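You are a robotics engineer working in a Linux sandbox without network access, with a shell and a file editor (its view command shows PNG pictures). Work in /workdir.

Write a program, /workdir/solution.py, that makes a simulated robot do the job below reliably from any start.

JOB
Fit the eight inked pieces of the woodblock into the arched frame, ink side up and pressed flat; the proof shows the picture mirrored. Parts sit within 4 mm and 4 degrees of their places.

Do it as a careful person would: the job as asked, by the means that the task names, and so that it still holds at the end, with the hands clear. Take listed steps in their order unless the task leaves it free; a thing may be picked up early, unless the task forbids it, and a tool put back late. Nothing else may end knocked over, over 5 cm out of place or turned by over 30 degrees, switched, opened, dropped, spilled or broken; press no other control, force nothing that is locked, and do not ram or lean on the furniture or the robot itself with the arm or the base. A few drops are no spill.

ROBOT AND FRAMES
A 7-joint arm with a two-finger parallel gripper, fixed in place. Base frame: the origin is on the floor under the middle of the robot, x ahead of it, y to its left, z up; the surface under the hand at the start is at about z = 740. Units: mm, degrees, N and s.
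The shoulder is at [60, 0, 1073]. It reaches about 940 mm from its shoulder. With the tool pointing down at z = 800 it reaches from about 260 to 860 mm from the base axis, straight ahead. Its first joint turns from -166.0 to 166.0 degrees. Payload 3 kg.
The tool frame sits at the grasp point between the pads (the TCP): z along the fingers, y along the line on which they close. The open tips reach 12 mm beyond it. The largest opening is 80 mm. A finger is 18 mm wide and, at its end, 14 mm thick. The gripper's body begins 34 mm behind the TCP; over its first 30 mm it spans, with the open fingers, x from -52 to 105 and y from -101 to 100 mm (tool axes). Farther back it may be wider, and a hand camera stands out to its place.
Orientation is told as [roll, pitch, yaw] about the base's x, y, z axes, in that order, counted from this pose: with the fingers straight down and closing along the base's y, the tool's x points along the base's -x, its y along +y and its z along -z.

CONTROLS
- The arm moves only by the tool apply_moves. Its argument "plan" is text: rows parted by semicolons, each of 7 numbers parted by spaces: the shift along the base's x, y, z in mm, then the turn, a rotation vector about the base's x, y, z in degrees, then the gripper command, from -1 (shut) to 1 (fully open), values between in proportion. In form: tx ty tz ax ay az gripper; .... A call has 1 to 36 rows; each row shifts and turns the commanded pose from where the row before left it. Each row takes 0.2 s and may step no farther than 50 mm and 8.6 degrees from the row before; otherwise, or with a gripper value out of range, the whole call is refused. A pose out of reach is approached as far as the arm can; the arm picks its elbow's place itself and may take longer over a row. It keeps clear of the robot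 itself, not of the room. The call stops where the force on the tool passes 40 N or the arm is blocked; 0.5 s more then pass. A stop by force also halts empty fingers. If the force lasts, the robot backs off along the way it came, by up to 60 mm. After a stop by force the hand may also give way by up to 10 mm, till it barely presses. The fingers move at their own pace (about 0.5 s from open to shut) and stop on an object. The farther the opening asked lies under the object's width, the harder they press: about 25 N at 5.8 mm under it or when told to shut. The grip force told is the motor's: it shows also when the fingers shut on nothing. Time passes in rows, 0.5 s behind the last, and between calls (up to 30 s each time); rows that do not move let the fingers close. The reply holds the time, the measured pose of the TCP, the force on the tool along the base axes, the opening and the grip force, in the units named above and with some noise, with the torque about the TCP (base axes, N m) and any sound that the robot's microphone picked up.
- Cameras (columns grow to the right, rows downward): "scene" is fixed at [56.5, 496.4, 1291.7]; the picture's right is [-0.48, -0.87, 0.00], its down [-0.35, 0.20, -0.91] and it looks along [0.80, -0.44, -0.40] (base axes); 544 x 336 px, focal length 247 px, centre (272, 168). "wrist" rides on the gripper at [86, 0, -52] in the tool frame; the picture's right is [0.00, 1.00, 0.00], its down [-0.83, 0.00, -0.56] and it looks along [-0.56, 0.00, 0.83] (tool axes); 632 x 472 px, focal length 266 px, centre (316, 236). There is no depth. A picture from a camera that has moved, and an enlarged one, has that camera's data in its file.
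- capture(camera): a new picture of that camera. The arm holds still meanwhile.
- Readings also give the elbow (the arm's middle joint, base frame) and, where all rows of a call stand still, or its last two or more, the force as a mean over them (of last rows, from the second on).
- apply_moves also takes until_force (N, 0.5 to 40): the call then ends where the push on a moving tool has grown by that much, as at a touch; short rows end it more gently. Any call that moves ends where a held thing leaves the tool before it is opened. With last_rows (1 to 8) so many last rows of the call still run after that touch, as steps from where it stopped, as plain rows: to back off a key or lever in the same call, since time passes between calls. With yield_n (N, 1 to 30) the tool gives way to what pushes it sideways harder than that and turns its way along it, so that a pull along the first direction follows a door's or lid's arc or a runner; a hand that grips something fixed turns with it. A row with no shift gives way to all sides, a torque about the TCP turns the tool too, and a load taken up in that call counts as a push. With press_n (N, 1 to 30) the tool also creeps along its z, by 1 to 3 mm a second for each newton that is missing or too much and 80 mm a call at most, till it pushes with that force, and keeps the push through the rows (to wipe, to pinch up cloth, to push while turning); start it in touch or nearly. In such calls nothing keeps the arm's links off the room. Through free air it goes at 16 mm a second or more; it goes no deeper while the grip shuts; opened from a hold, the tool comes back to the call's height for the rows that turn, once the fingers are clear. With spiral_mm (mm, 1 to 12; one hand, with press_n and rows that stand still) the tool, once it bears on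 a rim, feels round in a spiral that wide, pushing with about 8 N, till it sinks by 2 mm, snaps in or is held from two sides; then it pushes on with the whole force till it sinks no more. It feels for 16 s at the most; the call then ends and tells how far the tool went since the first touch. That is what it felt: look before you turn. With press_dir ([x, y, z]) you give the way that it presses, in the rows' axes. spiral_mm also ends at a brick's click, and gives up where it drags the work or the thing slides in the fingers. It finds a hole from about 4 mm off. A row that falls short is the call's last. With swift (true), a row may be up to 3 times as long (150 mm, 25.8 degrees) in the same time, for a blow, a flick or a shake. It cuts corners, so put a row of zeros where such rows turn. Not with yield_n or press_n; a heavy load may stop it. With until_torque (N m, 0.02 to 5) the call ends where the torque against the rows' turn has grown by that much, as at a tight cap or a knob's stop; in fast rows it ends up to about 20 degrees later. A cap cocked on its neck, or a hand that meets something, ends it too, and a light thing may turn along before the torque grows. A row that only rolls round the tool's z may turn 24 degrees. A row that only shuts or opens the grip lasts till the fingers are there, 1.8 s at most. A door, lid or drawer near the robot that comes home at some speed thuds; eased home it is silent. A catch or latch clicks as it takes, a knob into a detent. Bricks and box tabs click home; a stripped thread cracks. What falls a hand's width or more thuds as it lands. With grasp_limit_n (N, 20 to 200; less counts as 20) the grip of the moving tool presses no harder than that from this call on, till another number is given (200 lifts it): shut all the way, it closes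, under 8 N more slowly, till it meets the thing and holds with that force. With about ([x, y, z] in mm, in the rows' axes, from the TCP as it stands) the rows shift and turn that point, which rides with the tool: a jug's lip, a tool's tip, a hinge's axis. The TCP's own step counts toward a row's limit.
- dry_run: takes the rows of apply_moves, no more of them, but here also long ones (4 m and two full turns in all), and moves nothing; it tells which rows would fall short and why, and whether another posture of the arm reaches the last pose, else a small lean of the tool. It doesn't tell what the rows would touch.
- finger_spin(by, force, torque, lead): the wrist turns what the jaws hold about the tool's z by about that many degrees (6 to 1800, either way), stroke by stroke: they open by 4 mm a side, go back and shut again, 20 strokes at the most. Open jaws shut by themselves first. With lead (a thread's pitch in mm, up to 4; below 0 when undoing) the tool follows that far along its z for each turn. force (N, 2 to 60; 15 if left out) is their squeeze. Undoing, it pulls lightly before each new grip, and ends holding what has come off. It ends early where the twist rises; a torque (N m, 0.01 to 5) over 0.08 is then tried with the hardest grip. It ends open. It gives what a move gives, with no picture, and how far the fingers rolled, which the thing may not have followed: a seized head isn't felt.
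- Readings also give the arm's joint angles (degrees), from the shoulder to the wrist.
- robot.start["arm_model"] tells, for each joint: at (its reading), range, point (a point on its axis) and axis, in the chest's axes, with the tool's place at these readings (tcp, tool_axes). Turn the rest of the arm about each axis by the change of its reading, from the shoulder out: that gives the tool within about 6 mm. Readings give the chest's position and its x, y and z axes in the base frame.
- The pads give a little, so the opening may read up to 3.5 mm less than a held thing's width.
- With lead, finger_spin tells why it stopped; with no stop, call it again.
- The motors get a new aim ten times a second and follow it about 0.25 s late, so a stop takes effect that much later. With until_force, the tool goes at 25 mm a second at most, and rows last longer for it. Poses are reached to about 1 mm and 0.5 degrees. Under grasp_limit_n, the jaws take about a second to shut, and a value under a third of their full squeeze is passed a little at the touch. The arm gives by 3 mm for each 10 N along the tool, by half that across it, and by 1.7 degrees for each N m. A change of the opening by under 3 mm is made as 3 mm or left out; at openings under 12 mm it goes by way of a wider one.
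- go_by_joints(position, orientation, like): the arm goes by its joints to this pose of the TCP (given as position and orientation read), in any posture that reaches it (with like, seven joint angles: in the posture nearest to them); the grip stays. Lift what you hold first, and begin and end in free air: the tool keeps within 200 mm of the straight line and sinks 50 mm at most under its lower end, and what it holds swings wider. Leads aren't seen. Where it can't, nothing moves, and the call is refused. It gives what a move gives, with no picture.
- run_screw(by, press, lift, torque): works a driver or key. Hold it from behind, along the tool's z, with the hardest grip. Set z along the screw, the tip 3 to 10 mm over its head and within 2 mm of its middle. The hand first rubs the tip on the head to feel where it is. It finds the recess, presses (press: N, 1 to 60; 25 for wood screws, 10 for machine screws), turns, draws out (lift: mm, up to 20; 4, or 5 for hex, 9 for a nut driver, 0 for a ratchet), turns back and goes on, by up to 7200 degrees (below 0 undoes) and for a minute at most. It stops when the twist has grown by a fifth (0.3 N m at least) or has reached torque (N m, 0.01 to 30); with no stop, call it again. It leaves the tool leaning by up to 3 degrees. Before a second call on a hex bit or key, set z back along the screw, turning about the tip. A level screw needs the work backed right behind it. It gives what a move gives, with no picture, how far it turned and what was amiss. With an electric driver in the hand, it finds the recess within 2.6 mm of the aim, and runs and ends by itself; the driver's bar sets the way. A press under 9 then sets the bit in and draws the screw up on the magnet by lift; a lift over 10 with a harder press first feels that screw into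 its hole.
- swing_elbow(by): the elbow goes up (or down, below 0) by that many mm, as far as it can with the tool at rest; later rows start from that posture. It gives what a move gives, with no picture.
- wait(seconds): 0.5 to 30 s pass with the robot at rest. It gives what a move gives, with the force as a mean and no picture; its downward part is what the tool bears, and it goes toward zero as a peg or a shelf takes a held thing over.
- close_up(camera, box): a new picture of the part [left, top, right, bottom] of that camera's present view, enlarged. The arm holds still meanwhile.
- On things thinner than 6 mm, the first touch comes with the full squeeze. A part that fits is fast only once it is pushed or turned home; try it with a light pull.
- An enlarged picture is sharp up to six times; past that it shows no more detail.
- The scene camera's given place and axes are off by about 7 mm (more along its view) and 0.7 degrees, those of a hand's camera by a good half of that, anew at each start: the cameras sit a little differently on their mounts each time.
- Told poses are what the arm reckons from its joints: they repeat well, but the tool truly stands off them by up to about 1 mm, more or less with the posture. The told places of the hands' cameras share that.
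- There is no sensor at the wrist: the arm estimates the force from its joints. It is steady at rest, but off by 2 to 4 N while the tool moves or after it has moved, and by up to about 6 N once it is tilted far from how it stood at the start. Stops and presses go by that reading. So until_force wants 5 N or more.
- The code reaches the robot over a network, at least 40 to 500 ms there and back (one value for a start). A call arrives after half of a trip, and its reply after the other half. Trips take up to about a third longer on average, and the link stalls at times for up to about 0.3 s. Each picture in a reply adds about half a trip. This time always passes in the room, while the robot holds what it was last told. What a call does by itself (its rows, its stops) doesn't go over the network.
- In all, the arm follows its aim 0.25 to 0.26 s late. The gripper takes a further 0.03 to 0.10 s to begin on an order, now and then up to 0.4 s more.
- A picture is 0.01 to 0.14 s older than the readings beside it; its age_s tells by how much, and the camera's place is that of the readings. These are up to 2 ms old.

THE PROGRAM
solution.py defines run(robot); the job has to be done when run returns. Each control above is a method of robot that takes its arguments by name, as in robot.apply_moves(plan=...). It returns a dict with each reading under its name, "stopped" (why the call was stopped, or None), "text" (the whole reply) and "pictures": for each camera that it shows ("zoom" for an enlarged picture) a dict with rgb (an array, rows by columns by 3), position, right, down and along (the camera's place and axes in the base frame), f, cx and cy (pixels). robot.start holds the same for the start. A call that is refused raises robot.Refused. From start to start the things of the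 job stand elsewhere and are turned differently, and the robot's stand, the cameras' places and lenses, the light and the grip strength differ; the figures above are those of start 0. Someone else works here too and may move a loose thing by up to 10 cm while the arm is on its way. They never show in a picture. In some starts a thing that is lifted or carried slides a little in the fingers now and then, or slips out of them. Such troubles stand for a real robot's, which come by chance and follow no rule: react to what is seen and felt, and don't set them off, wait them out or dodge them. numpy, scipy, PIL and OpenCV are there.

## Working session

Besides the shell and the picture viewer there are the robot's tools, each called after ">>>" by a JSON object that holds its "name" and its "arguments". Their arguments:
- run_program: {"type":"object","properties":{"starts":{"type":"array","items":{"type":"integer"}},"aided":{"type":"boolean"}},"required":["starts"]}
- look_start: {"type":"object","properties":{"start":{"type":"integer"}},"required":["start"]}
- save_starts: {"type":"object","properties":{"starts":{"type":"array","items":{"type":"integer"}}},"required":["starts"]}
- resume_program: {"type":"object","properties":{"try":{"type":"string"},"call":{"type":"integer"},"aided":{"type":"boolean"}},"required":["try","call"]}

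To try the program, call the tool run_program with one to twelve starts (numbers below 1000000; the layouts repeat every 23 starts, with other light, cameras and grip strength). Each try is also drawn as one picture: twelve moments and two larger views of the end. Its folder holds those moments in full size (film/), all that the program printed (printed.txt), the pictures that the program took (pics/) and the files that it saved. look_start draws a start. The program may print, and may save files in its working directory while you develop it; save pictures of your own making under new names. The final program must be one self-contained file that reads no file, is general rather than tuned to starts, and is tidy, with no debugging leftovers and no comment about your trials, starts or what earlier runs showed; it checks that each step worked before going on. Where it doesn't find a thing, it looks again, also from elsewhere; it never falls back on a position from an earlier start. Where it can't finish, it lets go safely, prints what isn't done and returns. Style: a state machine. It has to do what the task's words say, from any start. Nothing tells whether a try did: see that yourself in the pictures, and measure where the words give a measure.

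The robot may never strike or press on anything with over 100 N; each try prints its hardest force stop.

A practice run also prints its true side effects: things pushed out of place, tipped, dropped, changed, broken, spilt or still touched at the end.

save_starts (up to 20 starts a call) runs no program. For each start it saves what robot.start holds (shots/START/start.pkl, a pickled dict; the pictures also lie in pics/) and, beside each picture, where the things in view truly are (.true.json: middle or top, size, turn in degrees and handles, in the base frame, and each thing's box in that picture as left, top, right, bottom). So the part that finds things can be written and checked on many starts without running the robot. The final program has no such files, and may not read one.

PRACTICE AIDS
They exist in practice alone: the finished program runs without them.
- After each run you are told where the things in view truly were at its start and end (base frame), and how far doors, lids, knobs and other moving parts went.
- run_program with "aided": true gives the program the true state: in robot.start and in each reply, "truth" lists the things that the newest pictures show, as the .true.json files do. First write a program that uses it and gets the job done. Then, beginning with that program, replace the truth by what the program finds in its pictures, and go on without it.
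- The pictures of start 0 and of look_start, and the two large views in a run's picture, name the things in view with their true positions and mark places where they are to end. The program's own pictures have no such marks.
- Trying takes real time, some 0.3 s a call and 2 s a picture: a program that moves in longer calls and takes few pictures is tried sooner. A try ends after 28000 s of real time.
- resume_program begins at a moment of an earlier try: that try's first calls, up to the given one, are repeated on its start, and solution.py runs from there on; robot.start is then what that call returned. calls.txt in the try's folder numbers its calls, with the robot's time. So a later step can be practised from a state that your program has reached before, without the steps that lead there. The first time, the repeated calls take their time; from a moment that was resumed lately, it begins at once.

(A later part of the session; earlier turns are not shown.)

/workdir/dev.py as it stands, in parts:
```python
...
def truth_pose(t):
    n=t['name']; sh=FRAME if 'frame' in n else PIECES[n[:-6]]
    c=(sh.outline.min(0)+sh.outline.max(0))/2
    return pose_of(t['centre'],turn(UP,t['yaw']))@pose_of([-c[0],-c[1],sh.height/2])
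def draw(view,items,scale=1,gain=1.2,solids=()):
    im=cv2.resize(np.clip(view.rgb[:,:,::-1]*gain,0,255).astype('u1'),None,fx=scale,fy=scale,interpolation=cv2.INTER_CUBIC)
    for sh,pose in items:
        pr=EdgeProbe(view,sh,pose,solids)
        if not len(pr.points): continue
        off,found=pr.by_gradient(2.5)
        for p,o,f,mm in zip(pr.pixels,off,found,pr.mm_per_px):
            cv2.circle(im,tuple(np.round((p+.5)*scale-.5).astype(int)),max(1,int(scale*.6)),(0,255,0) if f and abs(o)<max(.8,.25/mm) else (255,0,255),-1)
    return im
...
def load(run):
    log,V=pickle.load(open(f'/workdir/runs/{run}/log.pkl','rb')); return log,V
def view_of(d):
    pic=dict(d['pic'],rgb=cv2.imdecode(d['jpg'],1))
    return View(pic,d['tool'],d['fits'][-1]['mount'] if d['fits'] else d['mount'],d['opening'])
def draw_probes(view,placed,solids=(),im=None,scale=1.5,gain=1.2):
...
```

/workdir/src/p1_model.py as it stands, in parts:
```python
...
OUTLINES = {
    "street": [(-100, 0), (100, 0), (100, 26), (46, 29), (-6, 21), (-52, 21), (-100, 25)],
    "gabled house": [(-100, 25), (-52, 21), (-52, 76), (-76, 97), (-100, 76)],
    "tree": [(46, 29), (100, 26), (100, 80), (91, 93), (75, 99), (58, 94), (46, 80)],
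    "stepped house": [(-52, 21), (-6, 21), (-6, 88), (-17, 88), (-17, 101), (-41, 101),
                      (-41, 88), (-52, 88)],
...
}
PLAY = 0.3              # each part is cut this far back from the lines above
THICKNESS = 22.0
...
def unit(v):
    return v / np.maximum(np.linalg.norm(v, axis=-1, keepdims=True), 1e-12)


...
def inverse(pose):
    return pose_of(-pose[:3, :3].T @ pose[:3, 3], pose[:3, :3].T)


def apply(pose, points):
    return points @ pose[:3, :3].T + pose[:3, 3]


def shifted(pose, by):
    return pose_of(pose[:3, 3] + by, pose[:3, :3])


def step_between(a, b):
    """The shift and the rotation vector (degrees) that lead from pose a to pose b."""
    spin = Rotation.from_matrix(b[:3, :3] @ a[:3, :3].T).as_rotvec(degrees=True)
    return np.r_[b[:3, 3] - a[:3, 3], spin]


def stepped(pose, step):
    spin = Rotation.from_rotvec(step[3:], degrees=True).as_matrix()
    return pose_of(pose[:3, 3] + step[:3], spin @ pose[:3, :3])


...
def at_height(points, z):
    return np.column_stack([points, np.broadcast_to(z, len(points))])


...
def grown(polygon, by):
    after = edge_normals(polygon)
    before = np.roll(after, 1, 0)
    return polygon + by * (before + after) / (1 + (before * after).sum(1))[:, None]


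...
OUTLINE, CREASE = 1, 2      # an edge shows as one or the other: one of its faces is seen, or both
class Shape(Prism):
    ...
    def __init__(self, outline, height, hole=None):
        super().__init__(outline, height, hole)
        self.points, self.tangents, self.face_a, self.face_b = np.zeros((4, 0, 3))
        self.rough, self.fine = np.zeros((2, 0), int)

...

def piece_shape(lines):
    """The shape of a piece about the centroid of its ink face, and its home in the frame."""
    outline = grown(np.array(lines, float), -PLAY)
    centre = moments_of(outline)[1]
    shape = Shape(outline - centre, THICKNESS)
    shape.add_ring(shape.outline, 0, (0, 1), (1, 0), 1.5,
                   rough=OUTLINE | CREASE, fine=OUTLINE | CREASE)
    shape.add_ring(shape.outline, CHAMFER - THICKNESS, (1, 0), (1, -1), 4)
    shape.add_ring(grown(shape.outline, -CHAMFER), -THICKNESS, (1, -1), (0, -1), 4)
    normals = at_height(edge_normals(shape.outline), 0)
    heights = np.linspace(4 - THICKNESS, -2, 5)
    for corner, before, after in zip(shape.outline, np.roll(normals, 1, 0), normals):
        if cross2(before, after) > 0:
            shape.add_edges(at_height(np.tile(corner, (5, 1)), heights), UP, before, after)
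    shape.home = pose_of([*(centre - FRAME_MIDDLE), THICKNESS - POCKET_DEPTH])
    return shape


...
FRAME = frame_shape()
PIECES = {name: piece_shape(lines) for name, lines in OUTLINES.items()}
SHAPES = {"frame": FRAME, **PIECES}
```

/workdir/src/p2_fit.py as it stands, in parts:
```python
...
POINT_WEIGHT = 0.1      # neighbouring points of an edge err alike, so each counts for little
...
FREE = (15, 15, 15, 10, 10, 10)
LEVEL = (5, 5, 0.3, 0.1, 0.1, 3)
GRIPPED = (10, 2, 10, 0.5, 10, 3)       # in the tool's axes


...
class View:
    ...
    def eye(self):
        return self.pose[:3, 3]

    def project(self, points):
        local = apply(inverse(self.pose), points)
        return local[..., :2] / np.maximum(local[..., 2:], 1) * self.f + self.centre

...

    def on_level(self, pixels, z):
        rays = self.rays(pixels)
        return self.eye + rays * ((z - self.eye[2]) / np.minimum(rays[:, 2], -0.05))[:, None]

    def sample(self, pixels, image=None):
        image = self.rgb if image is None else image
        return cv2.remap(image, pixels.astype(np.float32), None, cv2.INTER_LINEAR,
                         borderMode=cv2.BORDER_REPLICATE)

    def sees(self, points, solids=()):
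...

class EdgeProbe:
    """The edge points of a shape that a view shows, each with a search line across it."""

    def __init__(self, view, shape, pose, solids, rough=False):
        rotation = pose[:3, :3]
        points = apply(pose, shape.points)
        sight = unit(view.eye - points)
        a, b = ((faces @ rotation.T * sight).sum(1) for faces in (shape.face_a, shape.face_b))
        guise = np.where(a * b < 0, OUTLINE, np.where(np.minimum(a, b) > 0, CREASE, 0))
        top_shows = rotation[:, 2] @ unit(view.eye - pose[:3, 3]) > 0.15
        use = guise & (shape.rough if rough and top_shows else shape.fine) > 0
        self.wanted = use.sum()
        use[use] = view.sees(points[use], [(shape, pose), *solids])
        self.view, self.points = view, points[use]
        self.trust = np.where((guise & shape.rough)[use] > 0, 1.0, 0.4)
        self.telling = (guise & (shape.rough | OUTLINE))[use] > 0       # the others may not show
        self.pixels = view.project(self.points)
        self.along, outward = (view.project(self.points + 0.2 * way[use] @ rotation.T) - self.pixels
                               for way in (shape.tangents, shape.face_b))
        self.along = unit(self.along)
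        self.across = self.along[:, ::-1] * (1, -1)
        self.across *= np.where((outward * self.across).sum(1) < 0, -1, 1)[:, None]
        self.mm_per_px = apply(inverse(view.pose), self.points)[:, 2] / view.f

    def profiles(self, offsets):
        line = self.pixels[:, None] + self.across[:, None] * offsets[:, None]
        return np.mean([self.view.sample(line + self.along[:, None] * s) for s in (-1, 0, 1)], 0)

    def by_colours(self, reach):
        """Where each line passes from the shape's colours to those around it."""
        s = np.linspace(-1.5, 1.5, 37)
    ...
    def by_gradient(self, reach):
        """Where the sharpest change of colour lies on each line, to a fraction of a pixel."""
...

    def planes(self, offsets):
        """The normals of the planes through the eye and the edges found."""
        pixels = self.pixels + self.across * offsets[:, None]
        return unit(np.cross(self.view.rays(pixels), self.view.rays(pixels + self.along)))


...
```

View /workdir/v/a.png

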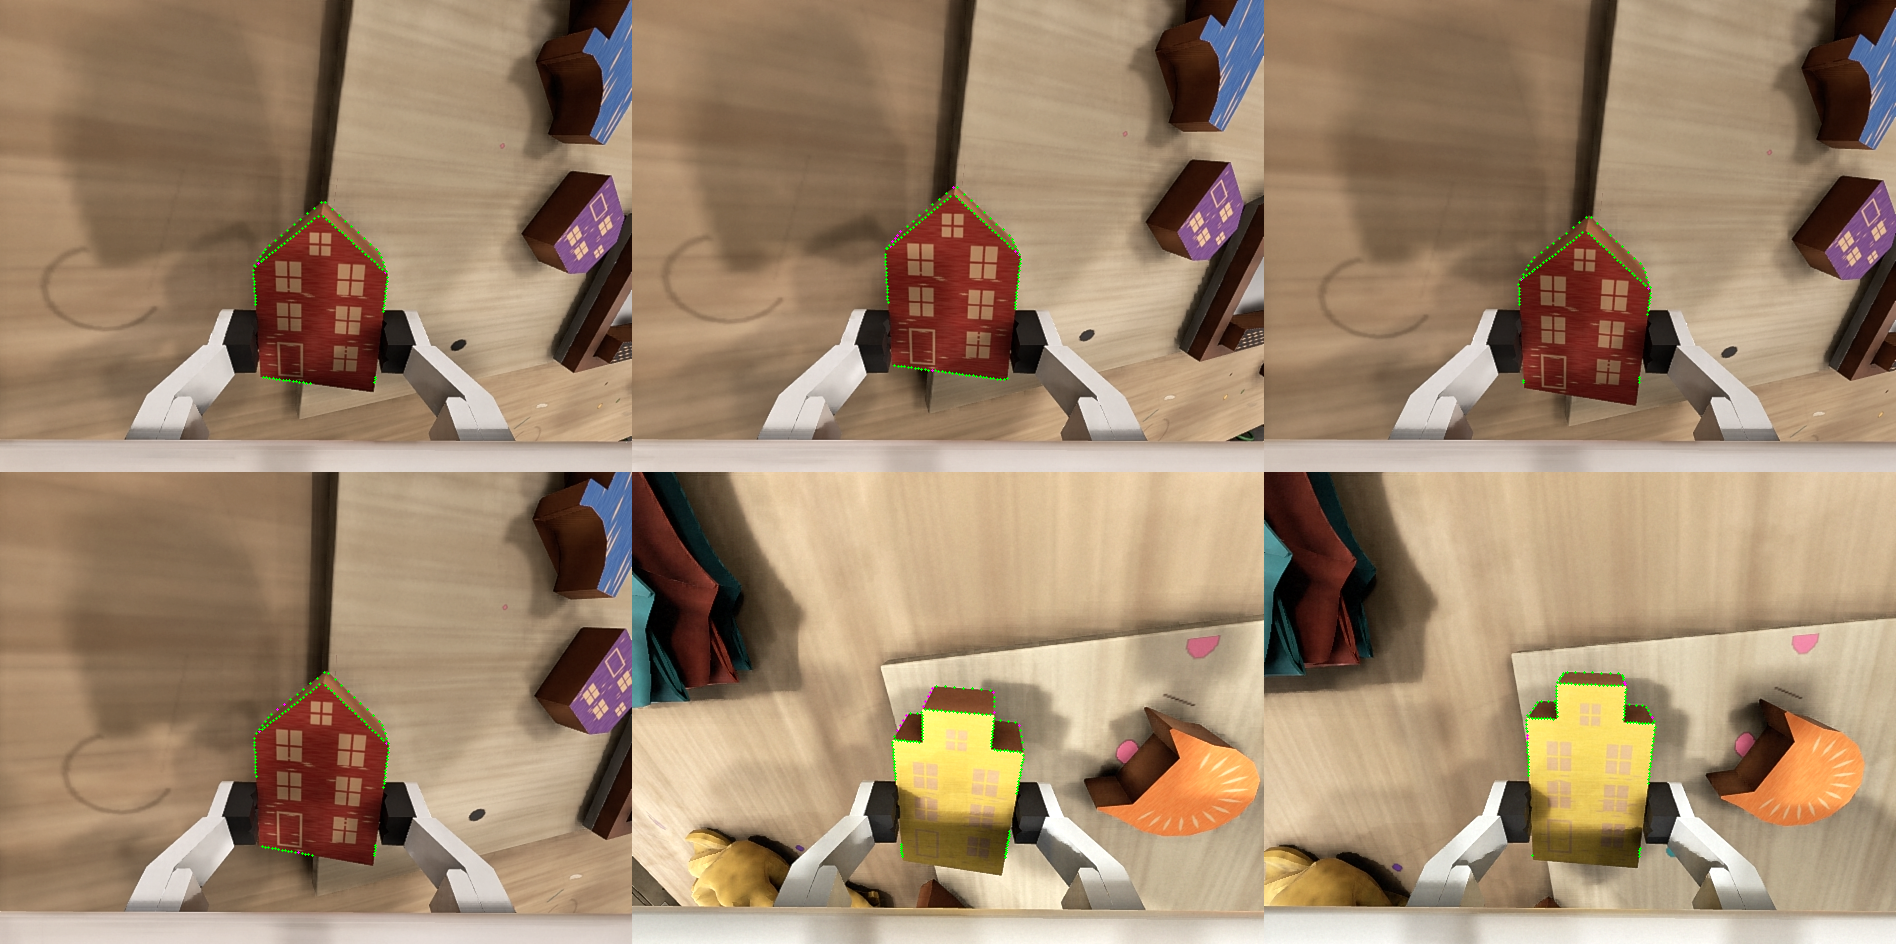

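```bash
cd /workdir && cp -r src src_v2 && python - <<'EOF'
import re
def sub(f,a,b,n=1):
    s=open(f).read(); assert s.count(a)>=1,(f,a); open(f,'w').write(s.replace(a,b) if n==0 else s.replace(a,b,n))
f='src/p1_model.py'
sub(f,'''PLAY = 0.3 ''','''# The street's dark ink hardly stands out from its walls, but the light dashes cut into it do.
MARKS = {"street": [(x + 5 * (row % 2), y) for row, y in enumerate((3.85, 8.85, 13.85, 17.85))
                    for x in range(-95, 95, 10)]}
PLAY = 0.3 ''')
sub(f,'''        self.points, self.tangents, self.face_a, self.face_b = np.zeros((4, 0, 3))
''','''        self.points, self.tangents, self.face_a, self.face_b, self.marks = np.zeros((5, 0, 3))
''')
sub(f,'def piece_shape(lines):','def piece_shape(name):')
sub(f,'grown(np.array(lines, float), -PLAY)','grown(np.array(OUTLINES[name], float), -PLAY)')
sub(f,'''    shape.home = pose_of''','''    shape.marks = at_height(np.reshape(MARKS.get(name, ()), (-1, 2)) - centre, 0)
    shape.home = pose_of''')
sub(f,'{name: piece_shape(lines) for name, lines in OUTLINES.items()}','{name: piece_shape(name) for name in OUTLINES}')

f='src/p2_fit.py'
s=open(f).read()
i=s.index('class EdgeProbe'); 
s=s[:i]+'''class EdgeProbe:
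    """The edge points of a shape that a view shows, each with a search line across it."""

    def __init__(self, view, shape, pose, solids, rough=False):
        rotation = pose[:3, :3]
        points = apply(pose, shape.points)
        sight = unit(view.eye - points)
        a, b = ((faces @ rotation.T * sight).sum(1) for faces in (shape.face_a, shape.face_b))
        guise = np.where(a * b < 0, OUTLINE, np.where(np.minimum(a, b) > 0, CREASE, 0))
        use = guise & (shape.rough if rough and view.facing(pose) > 0.15 else shape.fine) > 0
        self.wanted = use.sum()
        use[use] = view.sees(points[use], [(shape, pose), *solids])
        self.view, self.points, self.rough = view, points[use], rough
        self.trust = np.where((guise & shape.rough)[use] > 0, 1.0, 0.4)
        self.telling = (guise & (shape.rough | OUTLINE))[use] > 0       # the others may not show
        self.pixels = view.project(self.points)
        self.along, outward = (view.project(self.points + 0.2 * way[use] @ rotation.T) - self.pixels
                               for way in (shape.tangents, shape.face_b))
        self.along = unit(self.along)
        self.across = self.along[:, ::-1] * (1, -1)
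        self.across *= np.where((outward * self.across).sum(1) < 0, -1, 1)[:, None]

'''+s[s.index('    def profiles'):s.index('    def planes')]+'''    def clues(self, reach):
        """Rows of (point, normal of a plane through the eye in which it is seen, trust)."""
        offsets, found = (self.by_colours if self.rough else self.by_gradient)(reach)
        planes = self.view.planes(self.pixels + self.across * offsets[:, None], self.along)
        return np.column_stack([self.points, planes, self.trust])[found]

    def hits(self):
        """Which of the points that must show lie where the picture has them."""
        offsets, found = self.by_gradient(2.5)
        return (found & (abs(offsets) < self.view.tolerance(self.points)))[self.telling]


class MarkProbe:
    """The marks on a shape's ink that a view shows, and the light spot that lies nearest each."""

    WORTH = 3           # of a mark, in edge points
    PATCH = np.mgrid[-4.5:4.6:0.5, -2:2.1:0.25, :1].reshape(3, -1).T

    def __init__(self, view, shape, pose, solids):
        marks = shape.marks if view.facing(pose) > 0.3 else shape.marks[:0]
        marks = marks[view.sees(apply(pose, marks), solids)]
        self.view, self.points, self.wanted = view, apply(pose, marks), 0
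        if len(marks):
            light = view.sample(view.project(apply(pose, marks[:, None] + self.PATCH))).mean(2)
            ground, peak = np.percentile(light, (40, 100), axis=1, keepdims=True)
            weight = np.maximum(light - 0.6 * ground - 0.4 * peak, 1e-6)
            spots = marks + weight @ self.PATCH / weight.sum(1, keepdims=True)
            self.pixels = view.project(apply(pose, spots))
            self.found = (peak > 1.4 * ground + 5)[:, 0] & ((weight > 0.01).mean(1) < 0.35)

    def clues(self, _):
        return np.vstack([np.column_stack([self.points, self.view.planes(self.pixels, way),
                                           np.full(len(self.points), self.WORTH)])[self.found]
                          for way in np.eye(2)])

    def hits(self):
        miss = np.linalg.norm(self.pixels - self.view.project(self.points), axis=1)
        return np.repeat(self.found & (miss < self.view.tolerance(self.points)), self.WORTH)


@dataclass
class Fit:
    pose: np.ndarray
    match: float = 0.0      # the share of the visible edges and marks that the picture bears out
    seen: float = 0.0       # the share of the edges that nothing hides

    def good(self, match=0.7, seen=0.3):
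        return self.match >= match and self.seen >= seen


def probes_of(parts, pose, view, solids, rough=False):
    placed, probes = [(shape, pose @ offset) for shape, offset in parts], []
    for i, (shape, at) in enumerate(placed):
        others = [*solids, *placed[:i], *placed[i + 1:]]
        probes.append(EdgeProbe(view, shape, at, others, rough))
        if len(shape.marks) and not rough:
            probes.append(MarkProbe(view, shape, at, others))
    return probes


def judge(parts, pose, view, solids=()):
    """How well a view bears out a rigid group of (shape, relative pose) parts in a pose."""
    probes = probes_of(parts, pose, view, solids)
    hits = [hit for probe in probes if len(probe.points) for hit in probe.hits()]
    shown, wanted = np.sum([(len(probe.points), probe.wanted) for probe in probes if probe.wanted]
                           + [(0, 1)], axis=0)
    return Fit(pose, sum(hits) / max(len(hits), 1), shown / wanted)


def fit(parts, pose, view, give, slack, solids=(), anchor=None):
    """Lays a rigid group of (shape, relative pose) parts on what a view shows.

    The pose may be off by slack mm at first. give tells how far it is likely to lie
    from the anchor pose: mm along the base's axes, and degrees about them.
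    """
    anchor = pose if anchor is None else anchor
    stiffness = np.diag(1 / np.square(give))
    slack_px = slack * view.f / np.linalg.norm(pose[:3, 3] - view.eye)
    rough = [r for r in slack_px * np.array([1, 1, 0.7, 0.5, 0.35, 0.25, 0.15]) if r > 2.5]
    for stage, reach in enumerate(rough + [2.5, 2.0, 1.5]):
        is_rough = stage < len(rough)
        clues = [probe.clues(reach) for probe in probes_of(parts, pose, view, solids, is_rough)
                 if len(probe.points) > 5]
        if sum(map(len, clues)) < 15:
            return Fit(pose)
        points, normals, trust = np.hsplit(np.vstack(clues), (3, 6))
        local = apply(inverse(pose), points)
        noise = view.mm_per_px(points) * reach * (0.3 if is_rough else 0.2)
        for _ in range(5):
            points = apply(pose, local)
            miss = (normals * (points - view.eye)).sum(1)
            weight = POINT_WEIGHT * trust[:, 0] / (noise ** 2 + miss ** 2)
            slope = np.hstack([normals, np.radians(np.cross(points - pose[:3, 3], normals))])
            pull = stiffness @ step_between(pose, anchor) - slope.T @ (weight * miss)
            pose = stepped(pose, np.linalg.solve(slope.T * weight @ slope + stiffness, pull))
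    return judge(parts, pose, view, solids)


def best_fit(parts, pose, view, solids=(), give=FREE):
    """The best of some fits that begin at a pose, or a little nearer to the eye or farther."""
    sight, best = unit(pose[:3, 3] - view.eye), Fit(pose)
    for slack, depth in ((2, 0), (0, 0), (4, 0), (4, -7), (4, 7), (7, 0)):
        found = fit(parts, shifted(pose, depth * sight), view, give, slack, solids, anchor=pose)
        best = max(best, found, key=lambda f: f.match)
        if best.match > 0.88:
            break
    return best


def alone(shape):
    return [(shape, np.eye(4))]
'''
s=s.replace('''GRIPPED = (10, 2, 10, 0.5, 10, 3)       # in the tool's axes
''','''NEAR = (5, 5, 5, 3, 3, 3)
''')
s=s.replace('''    def on_level(self, pixels, z):
        rays = self.rays(pixels)
        return self.eye + rays * ((z - self.eye[2]) / np.minimum(rays[:, 2], -0.05))[:, None]
''','''    def planes(self, pixels, along):
        """The normals of the planes through the eye and lines of the picture."""
        return unit(np.cross(self.rays(pixels), self.rays(pixels + along)))

    def mm_per_px(self, points):
        return apply(inverse(self.pose), points)[..., 2] / self.f

    def tolerance(self, points):
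        """How many pixels beside these points their images may lie."""
        return np.maximum(0.8, 0.35 / self.mm_per_px(points))

    def facing(self, pose):
        """The cosine of the angle under which the top of a thing in this pose is seen."""
        return pose[:3, 2] @ unit(self.eye - pose[:3, 3])
''')
open(f,'w').write(s)
EOF
grep -n on_level src/p*.py
sed -i 's/pr.mm_per_px/view.mm_per_px(pr.points)/' dev.py
cat > t27.py <<'EOF'
from dev import *
# regression: every logged street fit, old against new, with the truth where it applies
import collections
res=collections.defaultdict(list)
for run in sorted(glob.glob('runs/011_start*')):
    log,V=load(run[5:])
    for i,d in enumerate(V):
        fs=[f for f in d['fits'] if f['parts'][0][0]=='street']
        if not fs or not d['state'] or d['state'][0] not in sys.argv[1:]: continue
        v=view_of(d); f=fs[0]; old=max(fs,key=lambda f:f['match']); sol=[(SHAPES[n],p) for n,p in f['solids']]
        give={'check':LEVEL,'carry':NEAR,'align':NEAR}.get(d['state'][0],FREE)
        r=best_fit(alone(PIECES['street']),f['init'],v,sol,give)
        t=d['truth'].get('street piece'); e=''
        if t and give is not NEAR:
            T=truth_pose(t); e=step_between(T,r.pose); res[d['state'][0]].append([r.match,old['match'],*e])
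        else: e=step_between(inverse(v.tool)@f['init'],inverse(v.tool)@r.pose); res[d['state'][0]].append([r.match,old['match'],*e])
        if r.match<.8 or d['state'][0]!='check' and d['state'][0]!='align': print(run[14:],i,d['state'][0],'old %.2f new %.2f/%.2f'%(old['match'],r.match,r.seen),e)
for k,a in res.items(): a=np.array(a); print(k,len(a),np.percentile(a[:,:2],(5,25,50),axis=0).T,np.median(abs(a[:,2:]),0))
EOF
python t27.py check approach carry
```

```text
0 18 approach old 0.95 new 0.98/1.00 [-0.27  0.61  0.38 -0.22  0.55 -0.46]
0 20 carry old 0.97 new 0.93/0.40 [ 0.11 -0.28 -0.69  0.13  0.58 -0.66]
0 56 check old 0.87 new 0.79/0.83 [-1.   -0.6   0.37  0.01 -0.07 -0.41]
0 57 check old 0.80 new 0.79/0.83 [-0.9  -0.79  0.36  0.01 -0.08 -0.44]
0 58 check old 0.87 new 0.78/0.83 [-0.42  0.07  0.3   0.01 -0.07 -0.43]
0 59 check old 0.80 new 0.79/0.83 [-0.57  0.04  0.53  0.   -0.08 -0.51]
0 60 check old 0.81 new 0.79/0.83 [-0.28  0.24  0.4   0.01 -0.09 -0.48]
0 61 approach old 0.80 new 0.68/1.00 [-0.46 -0.03  0.4  -0.45 -0.29 -0.39]
0 62 approach old 0.81 new 0.81/0.75 [-30.64 -16.85   0.63 -31.41 110.99 122.39]
0 64 approach old 0.86 new 0.58/0.60 [-50.81 -21.87   4.44 -29.64 114.99 118.26]
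0 65 approach old 0.88 new 0.88/0.68 [-12.72 -16.14   2.13 -89.17 -10.94   1.3 ]
0 73 check old 0.85 new 0.79/0.83 [-0.46  0.22  0.28  0.01 -0.06 -0.52]
0 112 approach old 0.87 new 0.84/0.98 [-1.06 -0.1   0.42 -0.87 -0.42 -0.5 ]
0 113 approach old 0.82 new 0.85/1.00 [-1.13  0.06  0.58 -1.5  -0.33 -0.54]
0 114 approach old 0.93 new 0.80/1.00 [-1.23 -0.36  0.14 -0.01 -0.12 -0.48]
0 115 approach old 0.89 new 0.88/0.83 [-1.15 -0.44 -0.07  0.01 -0.11 -0.54]
0 116 approach old 1.00 new 0.81/0.97 [-1.28 -0.07  0.47 -0.79 -0.24 -0.47]
0 117 approach old 0.87 new 0.86/0.83 [-1.26 -0.35 -0.01 -0.29 -0.16 -0.44]
0 118 approach old 0.80 new 0.81/1.00 [-1.15  0.17  0.63 -0.32 -0.2  -0.52]
0 133 approach old 0.83 new 0.70/0.98 [-0.69 -0.55  0.41  1.96  0.05 -0.39]
0 134 approach old 0.85 new 0.63/1.00 [-0.42 -0.48  0.2   1.81 -0.13 -0.49]
0 135 approach old 0.82 new 0.82/0.68 [-30.52 -18.76   9.88 -88.54 -13.05  -1.34]
0 137 approach old 0.84 new 0.84/0.68 [-35.02 -19.78  13.39 -88.47 -12.81  -0.98]
0 139 approach old 0.81 new 0.81/0.68 [-39.89 -20.82  17.33 -89.33 -12.74  -0.75]
0 144 approach old 0.86 new 0.65/0.96 [-0.46 -0.39  0.31 -0.76 -0.49 -0.41]
0 145 approach old 0.77 new 0.60/0.96 [-0.69 -0.32  0.31  0.54 -0.25 -0.39]
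0 147 approach old 0.84 new 0.66/1.00 [-5.93 -1.22  6.93  0.66  2.13 -0.43]
0 152 approach old 0.91 new 0.91/0.68 [ -2.58 -14.08  -7.31 -89.1  -12.03  -0.06]
0 157 approach old 0.82 new 0.66/0.96 [-1.27 -0.24  0.06 -0.18 -0.38 -0.41]
0 158 approach old 0.86 new 0.61/1.00 [-1.63 -0.32  0.26  1.59 -0.22 -0.5 ]
0 159 approach old 0.77 new 0.60/0.96 [-1.94 -0.35  1.31  1.65  0.2  -0.4 ]
0 160 approach old 0.89 new 0.75/1.00 [-8.59 -1.95  7.38  1.07  2.22 -0.37]
0 161 approach old 0.74 new 0.57/0.96 [-1.63 -0.26  0.44  0.57 -0.24 -0.44]
0 163 approach old 0.82 new 0.66/0.94 [-6.35  0.22  6.82 -0.01  1.91 -0.79]
0 164 approach old 0.82 new 0.64/1.00 [-6.24 -2.12  7.    3.08  2.99 -0.26]
0 165 approach old 0.78 new 0.58/0.99 [-7.67 -1.14  8.22 -0.78  2.42 -0.61]
0 167 approach old 0.85 new 0.65/0.94 [-1.59 -0.38  0.17 -0.01 -0.32 -0.4 ]
0 168 approach old 0.85 new 0.67/0.95 [-6.95 -0.49  6.85  0.2   2.12 -0.71]
0 169 approach old 0.85 new 0.74/0.96 [-1.61 -0.42  0.21  0.2  -0.3  -0.46]
0 174 approach old 0.91 new 0.82/1.00 [-0.98  0.24  0.18 -1.42 -0.68  0.05]
0 175 approach old 0.86 new 0.81/0.97 [-2.9  -0.73  1.69  0.39  0.16  0.31]
0 176 approach old 0.83 new 0.81/0.95 [-1.15  0.35  0.01 -0.05 -0.53  0.02]
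0 177 approach old 0.86 new 0.66/1.00 [-1.37 -0.05  0.03 -0.23 -0.59  0.04]
0 178 approach old 0.91 new 0.47/0.95 [-9.98 -1.6  10.97 -0.88  3.6   0.78]
0 179 approach old 0.86 new 0.71/1.00 [-1.37  0.01  0.2   0.4  -0.37  0.1 ]
0 186 approach old 0.81 new 0.61/1.00 [-0.6  -0.37  1.06  0.04 -0.66 -0.06]
0 187 approach old 0.92 new 0.67/0.74 [  5.64 -12.35  39.29 -79.49   4.43  10.62]
0 188 approach old 0.85 new 0.57/0.96 [-3.17 -1.01  3.91  1.68  0.7  -0.01]
0 193 approach old 0.86 new 0.53/0.95 [-7.82 -0.07 15.01 -2.31  4.1  -0.43]
0 195 approach old 0.86 new 0.62/0.95 [-11.07  -0.84  17.72  -1.12   4.19  -0.47]
1 14 approach old 0.88 new 0.92/0.99 [-1.97 -0.34  1.23  0.   -7.25 -0.56]
1 16 carry old 0.97 new 0.98/0.41 [ 0.39 -0.03 -0.92 -0.37 -0.28 -0.38]
1 43 check old 0.80 new 0.80/0.84 [-0.45 -0.08  1.15 -0.02  0.01  0.08]
11 25 approach old 0.91 new 0.94/0.99 [-0.05  0.58 -0.04  0.07 -0.31 -0.78]
11 27 carry old 0.99 new 0.96/0.39 [ 0.19  0.4  -1.43  0.81 -0.01  0.07]
11 55 check old 0.82 new 0.76/0.75 [ 1.03 -0.12  0.19  0.01 -0.03 -0.85]
11 56 approach old 0.80 new 0.66/0.91 [ 0.84 -0.34  0.98 -0.82 -0.43 -0.74]
11 57 approach old 0.82 new 0.78/0.99 [ 0.4   0.32  0.3  -0.58  0.01 -0.85]
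11 58 approach old 0.80 new 0.73/0.98 [ 0.96 -0.23  0.46 -0.53 -0.02 -0.8 ]
11 59 approach old 0.83 new 0.72/1.00 [ 0.7  -0.27  0.42  0.21 -0.13 -0.94]
11 67 check old 0.77 new 0.78/0.74 [ 1.16  0.37  0.13  0.01 -0.03 -0.77]
13 27 approach old 0.91 new 0.93/0.99 [-0.2  -0.28  0.25  0.04 -0.59  0.24]
13 29 carry old 0.99 new 0.99/0.49 [ 0.61 -0.1  -0.68  0.22 -0.17 -0.06]
13 51 check old 0.80 new 0.78/0.88 [ 0.01 -0.7   0.13  0.02  0.01  0.25]
13 52 approach old 0.83 new 0.73/0.92 [0.07 0.23 0.4  0.13 0.12 0.25]
13 54 carry old 0.87 new 0.97/0.53 [-3.44 -0.45  5.76 -8.6  -1.84 -0.08]
13 72 approach old 0.82 new 0.88/0.96 [ 0.67 -1.1  -0.38  3.26  0.19  0.42]
13 74 approach old 0.80 new 0.88/0.96 [ 0.68 -0.9  -0.79  3.34  0.42  0.44]
13 76 carry old 0.94 new 0.97/0.73 [-0.81 -0.17 -0.33  0.41 -0.2  -0.34]
13 80 check old 0.85 new 0.76/0.96 [-0.5  -0.85  0.16  0.04  0.    0.15]
13 82 approach old 0.84 new 0.78/0.89 [-0.57 -0.15  0.28  0.17 -0.3   0.1 ]
13 84 carry old 0.91 new 0.91/0.57 [ 1.07  0.12  3.37  3.26 -0.66 -0.11]
13 88 check old 0.67 new 0.80/0.92 [ 0.11 -0.96  0.2   0.05  0.    0.2 ]
13 95 check old 0.79 new 0.75/0.88 [ 0.41 -0.17  0.2   0.03  0.01  0.14]
13 96 approach old 0.89 new 0.89/0.72 [-11.    22.68  -5.38 114.45   5.   134.09]
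13 97 approach old 0.89 new 0.81/0.85 [-12.04  22.78   2.58 119.96   0.88 133.66]
13 98 approach old 0.89 new 0.75/1.00 [ 0.46  0.68  0.65 -0.03 -1.78  0.18]
16 29 approach old 0.87 new 0.92/0.99 [-0.88 -1.76  0.84  3.25 -3.82  0.71]
16 31 carry old 0.96 new 0.96/0.41 [-0.17 -0.1  -0.69 -0.71 -0.53 -0.05]
16 48 check old 0.65 new 0.78/0.95 [ 0.22 -0.58  0.27  0.04  0.05  0.46]
16 81 check old 0.68 new 0.80/0.88 [ 0.26 -0.8   0.73  0.02  0.02  0.59]
17 24 approach old 0.90 new 0.97/1.00 [ 0.3   0.43  1.35  0.19 -0.46  0.03]
17 26 carry old 0.99 new 0.96/0.35 [ 1.29  0.24 -0.8   0.32  0.02 -0.06]
18 19 approach old 0.89 new 0.91/0.99 [ 0.04 -0.51  0.21  0.06 -0.96  0.  ]
18 21 carry old 0.99 new 0.98/0.41 [ 0.39 -0.38 -1.04 -1.49 -0.05 -0.09]
18 36 check old 0.67 new 0.79/0.91 [-0.28 -0.2   0.66  0.02  0.01  0.33]
18 48 check old 0.77 new 0.74/0.84 [-0.31  0.12  0.89  0.04  0.01  0.35]
18 49 approach old 0.97 new 0.76/1.00 [-0.59  0.13  0.97  0.07 -3.8   0.41]
18 50 approach old 0.84 new 0.84/0.68 [ -36.34   11.22    3.83 -125.86   -1.06  127.63]
18 60 approach old 0.88 new 0.79/0.72 [-13.13  23.77 -11.05 100.63  16.38 135.39]
18 89 approach old 0.88 new 0.84/0.97 [-0.06  0.92  0.84  0.07 -0.2   0.37]
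18 90 approach old 0.85 new 0.85/0.99 [-0.4   0.89  1.16  0.09  0.12  0.39]
18 91 approach old 0.82 new 0.84/1.00 [ 0.07  0.95  0.58  0.05 -1.12  0.41]
18 92 approach old 0.88 new 0.88/0.99 [-0.25  0.77  0.83  0.03  0.15  0.4 ]
18 93 approach old 0.96 new 0.82/1.00 [-0.31 -0.03  0.95  0.14 -3.34  0.42]
18 94 approach old 0.83 new 0.80/0.67 [ -35.81    9.47    6.56 -127.04   -0.13  127.43]
18 95 approach old 0.86 new 0.90/1.00 [-0.4   0.63  0.46  0.04 -0.82  0.38]
18 96 approach old 0.97 new 0.82/1.00 [-0.51  0.17  1.06  0.09 -3.72  0.38]
18 97 approach old 0.87 new 0.87/0.68 [ -35.25    9.88    6.03 -128.44   -0.07  126.08]
18 102 approach old 0.87 new 0.72/0.81 [  -9.13   23.11  -13.84 -101.88    6.87 -142.01]
18 103 approach old 0.86 new 0.79/1.00 [-0.43  0.01  0.82  0.12 -2.2   0.37]
18 104 approach old 0.91 new 0.80/0.74 [ -8.02 -12.99  -9.61   1.38  89.38   2.63]
18 105 approach old 0.84 new 0.84/0.72 [  -9.83   26.06  -19.22 -116.57    0.42 -136.18]
19 21 approach old 0.92 new 0.96/0.88 [-0.61 -0.47 -0.39  0.52  0.77 -0.71]
19 23 carry old 0.98 new 0.97/0.38 [ 0.01  0.18 -0.62 -0.25  0.08  0.05]
19 81 check old 0.67 new 0.77/0.73 [-1.17  1.1   0.18 -0.02 -0.07  0.22]
19 87 check old 0.68 new 0.77/0.73 [-1.32  0.88  0.32 -0.02 -0.05  0.16]
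19 93 check old 0.69 new 0.77/0.72 [-0.98  1.03  0.47 -0.02 -0.09  0.23]
19 99 check old 0.73 new 0.78/0.72 [-1.08  0.95  0.39 -0.02 -0.07  0.18]
19 100 check old 0.86 new 0.77/0.73 [-1.11  1.11  0.46 -0.02 -0.04  0.26]
19 101 check old 0.67 new 0.76/0.73 [-0.89  0.85  0.48 -0.02 -0.08  0.17]
19 102 check old 0.88 new 0.76/0.73 [-1.19  0.93  0.43 -0.02 -0.06  0.17]
19 103 check old 0.67 new 0.76/0.72 [-0.83  0.81  0.66 -0.02 -0.05  0.21]
21 16 approach old 0.89 new 0.93/0.99 [-0.28  0.6   0.36 -0.48 -0.16  0.19]
21 18 carry old 0.99 new 0.94/0.43 [-0.48  0.08 -1.27  0.94  0.23  0.39]
4 14 approach old 0.86 new 0.91/0.99 [ 0.2  -0.13  0.11  0.36 -4.6  -0.04]
4 16 carry old 0.99 new 0.97/0.43 [ 0.69  0.17 -0.21  0.67  0.09  0.02]
4 51 check old 0.85 new 0.77/0.67 [-0.52  0.05  0.8  -0.01 -0.02  0.18]
4 52 approach old 0.87 new 0.78/0.91 [-0.25 -0.58  0.64 -0.02 -0.39  0.22]
4 53 approach old 0.86 new 0.76/0.92 [-0.41 -0.61  0.9   0.08  0.6   0.16]
4 55 approach old 0.88 new 0.75/0.92 [-0.4  -0.64  0.82  0.06  0.6   0.21]
4 57 carry old 0.92 new 0.96/0.45 [-4.99  0.03  6.53 -0.58 -0.54 -0.39]
4 60 check old 0.67 new 0.76/0.65 [-0.53 -0.17  0.78 -0.01 -0.03  0.19]
4 66 check old 0.93 new 0.67/0.62 [-0.09 -0.22  0.81 -0.01 -0.01  0.17]
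4 72 check old 0.94 new 0.66/0.62 [-0.18 -0.2   0.9  -0.02 -0.01  0.14]
4 78 check old 0.95 new 0.66/0.62 [ 0.   -0.15  0.82 -0.01 -0.01  0.14]
4 79 check old 0.97 new 0.68/0.61 [-0.24 -0.09  0.81 -0.01 -0.01  0.15]
4 80 check old 0.94 new 0.66/0.61 [-0.06 -0.26  0.87 -0.02 -0.01  0.2 ]
4 86 check old 0.94 new 0.67/0.62 [-0.15 -0.22  0.97 -0.02 -0.01  0.18]
4 92 check old 0.96 new 0.68/0.61 [-0.08 -0.23  0.79 -0.01 -0.02  0.17]
4 93 check old 0.94 new 0.67/0.61 [-0.13 -0.1   0.79 -0.02 -0.02  0.2 ]
4 94 check old 0.94 new 0.67/0.62 [-0.25 -0.22  0.82 -0.01 -0.02  0.19]
4 95 check old 0.95 new 0.67/0.62 [-0.08 -0.24  0.75 -0.01 -0.02  0.26]
4 96 check old 0.94 new 0.66/0.61 [-0.03 -0.06  0.8  -0.02 -0.01  0.23]
4 97 check old 0.91 new 0.68/0.62 [ 0.11 -0.14  0.76 -0.   -0.02  0.2 ]
4 98 check old 0.94 new 0.68/0.61 [-0.12 -0.17  0.84 -0.   -0.02  0.16]
4 99 check old 0.95 new 0.66/0.62 [ 0.17 -0.2   0.96 -0.02 -0.02  0.21]
4 100 check old 0.93 new 0.67/0.61 [ 0.26 -0.21  0.87 -0.01 -0.02  0.17]
4 101 check old 0.93 new 0.66/0.61 [-0.81 -0.19  0.75 -0.01 -0.02  0.25]
4 102 check old 0.93 new 0.67/0.62 [-0.7  -0.41  0.8  -0.01 -0.02  0.21]
4 103 check old 0.93 new 0.68/0.62 [-0.85 -0.11  0.78 -0.01 -0.02  0.24]
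4 104 check old 0.92 new 0.65/0.61 [-0.69 -0.24  0.78 -0.   -0.02  0.19]
5 29 approach old 0.99 new 0.99/0.68 [-11.97  -4.72  -3.67  -2.78 -89.89  -0.08]
5 53 approach old 1.00 new 1.00/0.68 [-12.94  -4.61  -5.06  -2.13 -89.99  -0.19]
5 67 approach old 0.85 new 0.90/0.99 [-0.19 -0.34 -0.11  0.03 -0.37  0.11]
5 69 carry old 0.97 new 0.99/0.44 [ 0.22 -0.15 -0.27  0.56  0.19 -0.01]
5 132 check old 0.65 new 0.78/0.89 [-0.26 -0.82  0.25  0.01  0.01 -0.36]
5 138 check old 0.88 new 0.73/0.84 [-0.31 -0.7   0.19 -0.01  0.01 -0.34]
7 19 approach old 0.86 new 0.93/0.89 [-0.38  0.    0.15  0.18  0.43  0.16]
7 21 carry old 0.98 new 0.99/0.45 [ 0.87 -0.26 -0.37 -0.83 -0.01 -0.03]
7 48 check old 0.67 new 0.79/0.82 [-0.52  1.49  0.44 -0.02  0.   -0.28]
approach 86 [[0.58 0.68 0.8 ]
 [0.8  0.83 0.86]] [1.15 0.53 0.82 0.53 0.59 0.43]
carry 16 [[0.92 0.96 0.97]
 [0.9  0.95 0.98]] [0.55 0.17 0.75 0.62 0.2  0.08]
check 152 [[0.67 0.78 0.85]
 [0.67 0.76 0.82]] [0.45 0.49 0.49 0.01 0.01 0.21]
```

```bash
cd /workdir && cat > t28.py <<'EOF'
from dev import *
ims=[]
a=sys.argv[1:]
for run,i in zip(a[::2],a[1::2]):
    log,V=load('011_start'+run); d=V[int(i)]; v=view_of(d)
    f=[f for f in d['fits'] if f['parts'][0][0]=='street'][0]; sol=[(SHAPES[n],p) for n,p in f['solids']]
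    sh=PIECES['street']; T=truth_pose(d['truth']['street piece'])
    r=best_fit(alone(sh),T,v,sol,FREE)
    e,m=probes_of(alone(sh),r.pose,v,sol)
    print(run,i,r.match,e.hits().mean(),len(e.hits()),m.hits().mean(),m.found.mean(),len(m.points),step_between(T,r.pose))
    px=v.project(apply(r.pose,sh.corners)); lo=np.maximum(px.min(0)-14,0); hi=np.minimum(px.max(0)+14,v.size)
    sc=min(1500/(hi-lo)[0],420/(hi-lo)[1])
    im=draw_probes(v,[(sh,r.pose)],sol,None,sc,gain=1.6)
    for p,h in zip(v.project(m.points),m.hits()[::m.WORTH]): cv2.circle(im,tuple(np.round((p+.5)*sc-.5).astype(int)),2,(255,0,0) if h else (0,0,255),-1)
    x0,y0,x1,y1=(np.r_[lo,hi]*sc).astype(int)
    ims.append(cv2.copyMakeBorder(im[y0:y1,x0:x1],0,4,0,max(0,1510-(x1-x0)),0)[:,:1510])
cv2.imwrite('v/a.png',np.vstack(ims))
EOF
python t28.py 4 66 0 134 0 161
```

```text
4 66 0.747072599531616 0.8468085106382979 235 0.625 1.0 64 [-0.64 -0.07  0.96 -2.11 -6.24  0.17]
0 134 0.6188118811881188 0.40476190476190477 378 0.9736842105263158 1.0 76 [-0.44 -0.49  0.21  1.52 -0.18 -0.48]
0 161 0.5762411347517731 0.2976190476190476 336 0.9868421052631579 1.0 76 [-1.48 -0.25  0.23  0.45 -0.35 -0.45]
```

View /workdir/v/a.png

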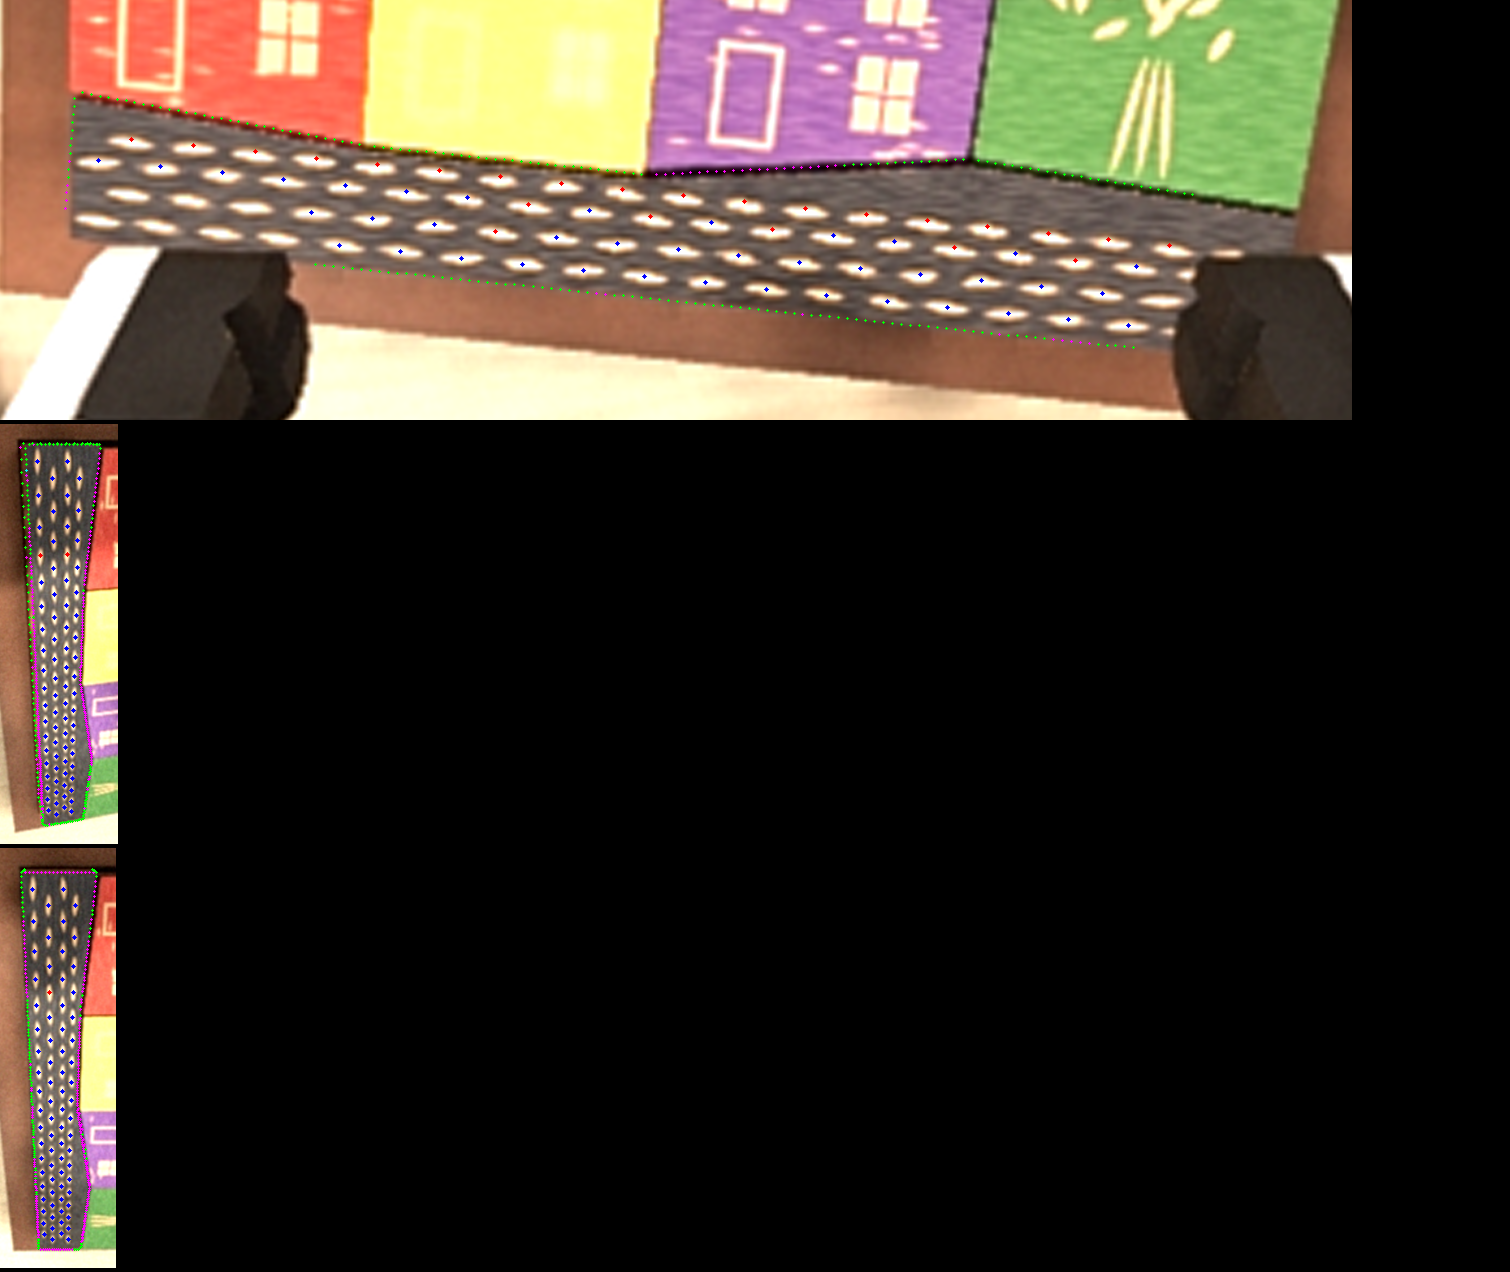

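```bash
cd /workdir && cat > t29.py <<'EOF'
from dev import *
import collections,re
res=collections.defaultdict(list)
for run in sorted(glob.glob('runs/011_start*')):
    log,V=load(run[5:])
    for _,rows,opt,rep,n in log:
        if 'until_force' in opt and rep['stopped']:
            k=(opt['until_force'],round(np.linalg.norm(rows[0,:3])))
            res[k].append(np.linalg.norm(rep['contact_force']))
            if 'passed' in rep['stopped'] or '40' in rep['stopped']: print(run[14:],k,rep['stopped'][:200])
for k,a in sorted(res.items()): print(k,len(a),np.percentile(a,(5,50,95,100)))
print([r[3]['text'] for r in log if 'until_force' in r[2] and r[3]['stopped']][3][:900])
EOF
python t29.py
```

```text
16 (7, 3) stopped in row 11: the force on the tool passed its limit at 40 N (the readings are from after the stop); the commanded pose is now the measured one
21 (7, 3) stopped in row 13: the force on the tool passed its limit at 40 N (the readings are from after the stop); the commanded pose is now the measured one
21 (15, 1) stopped in row 11: the force on the tool passed its limit at 40 N (the readings are from after the stop); the commanded pose is now the measured one
(6, 2) 7 [0.57 1.45 2.73 2.89]
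(7, 1) 24 [1.02 1.5  5.31 6.81]
(7, 3) 12 [0.8  1.9  4.14 4.61]
(8, 2) 1 [1.71 1.71 1.71 1.71]
(14, 1) 7 [1.35 1.73 2.97 3.18]
(15, 1) 275 [ 0.74  1.94  5.13 13.16]
time_s: 108.0
position: [568.1, -108.7, 795.5]
orientation: [0.0, 0.0, -12.5]
contact_force: [1.4, 1.3, 1.5]
ft_torque: [-0.08, 0.07, 0.17]
gripper_width: 0.0
grasp_force: 33.3
joint angles: [-8.6, 24.9, -3.0, 132.5, 3.4, 22.7, -2.0]
elbow: [265.0, -36.0, 1325.0]
joints allow a turn about the tool's z of: [160.0, -250.0]
chest position: [0.0, 0.1, 1073.3]
chest axes: [[1.0, 0.0, 0.0], [0.0, 1.0, 0.0], [0.0, 0.0, 1.0]]
stopped in row 12: the force on the tool changed by as much as was asked; the commanded pose now lies on the row's line, as far along as the tool got
```

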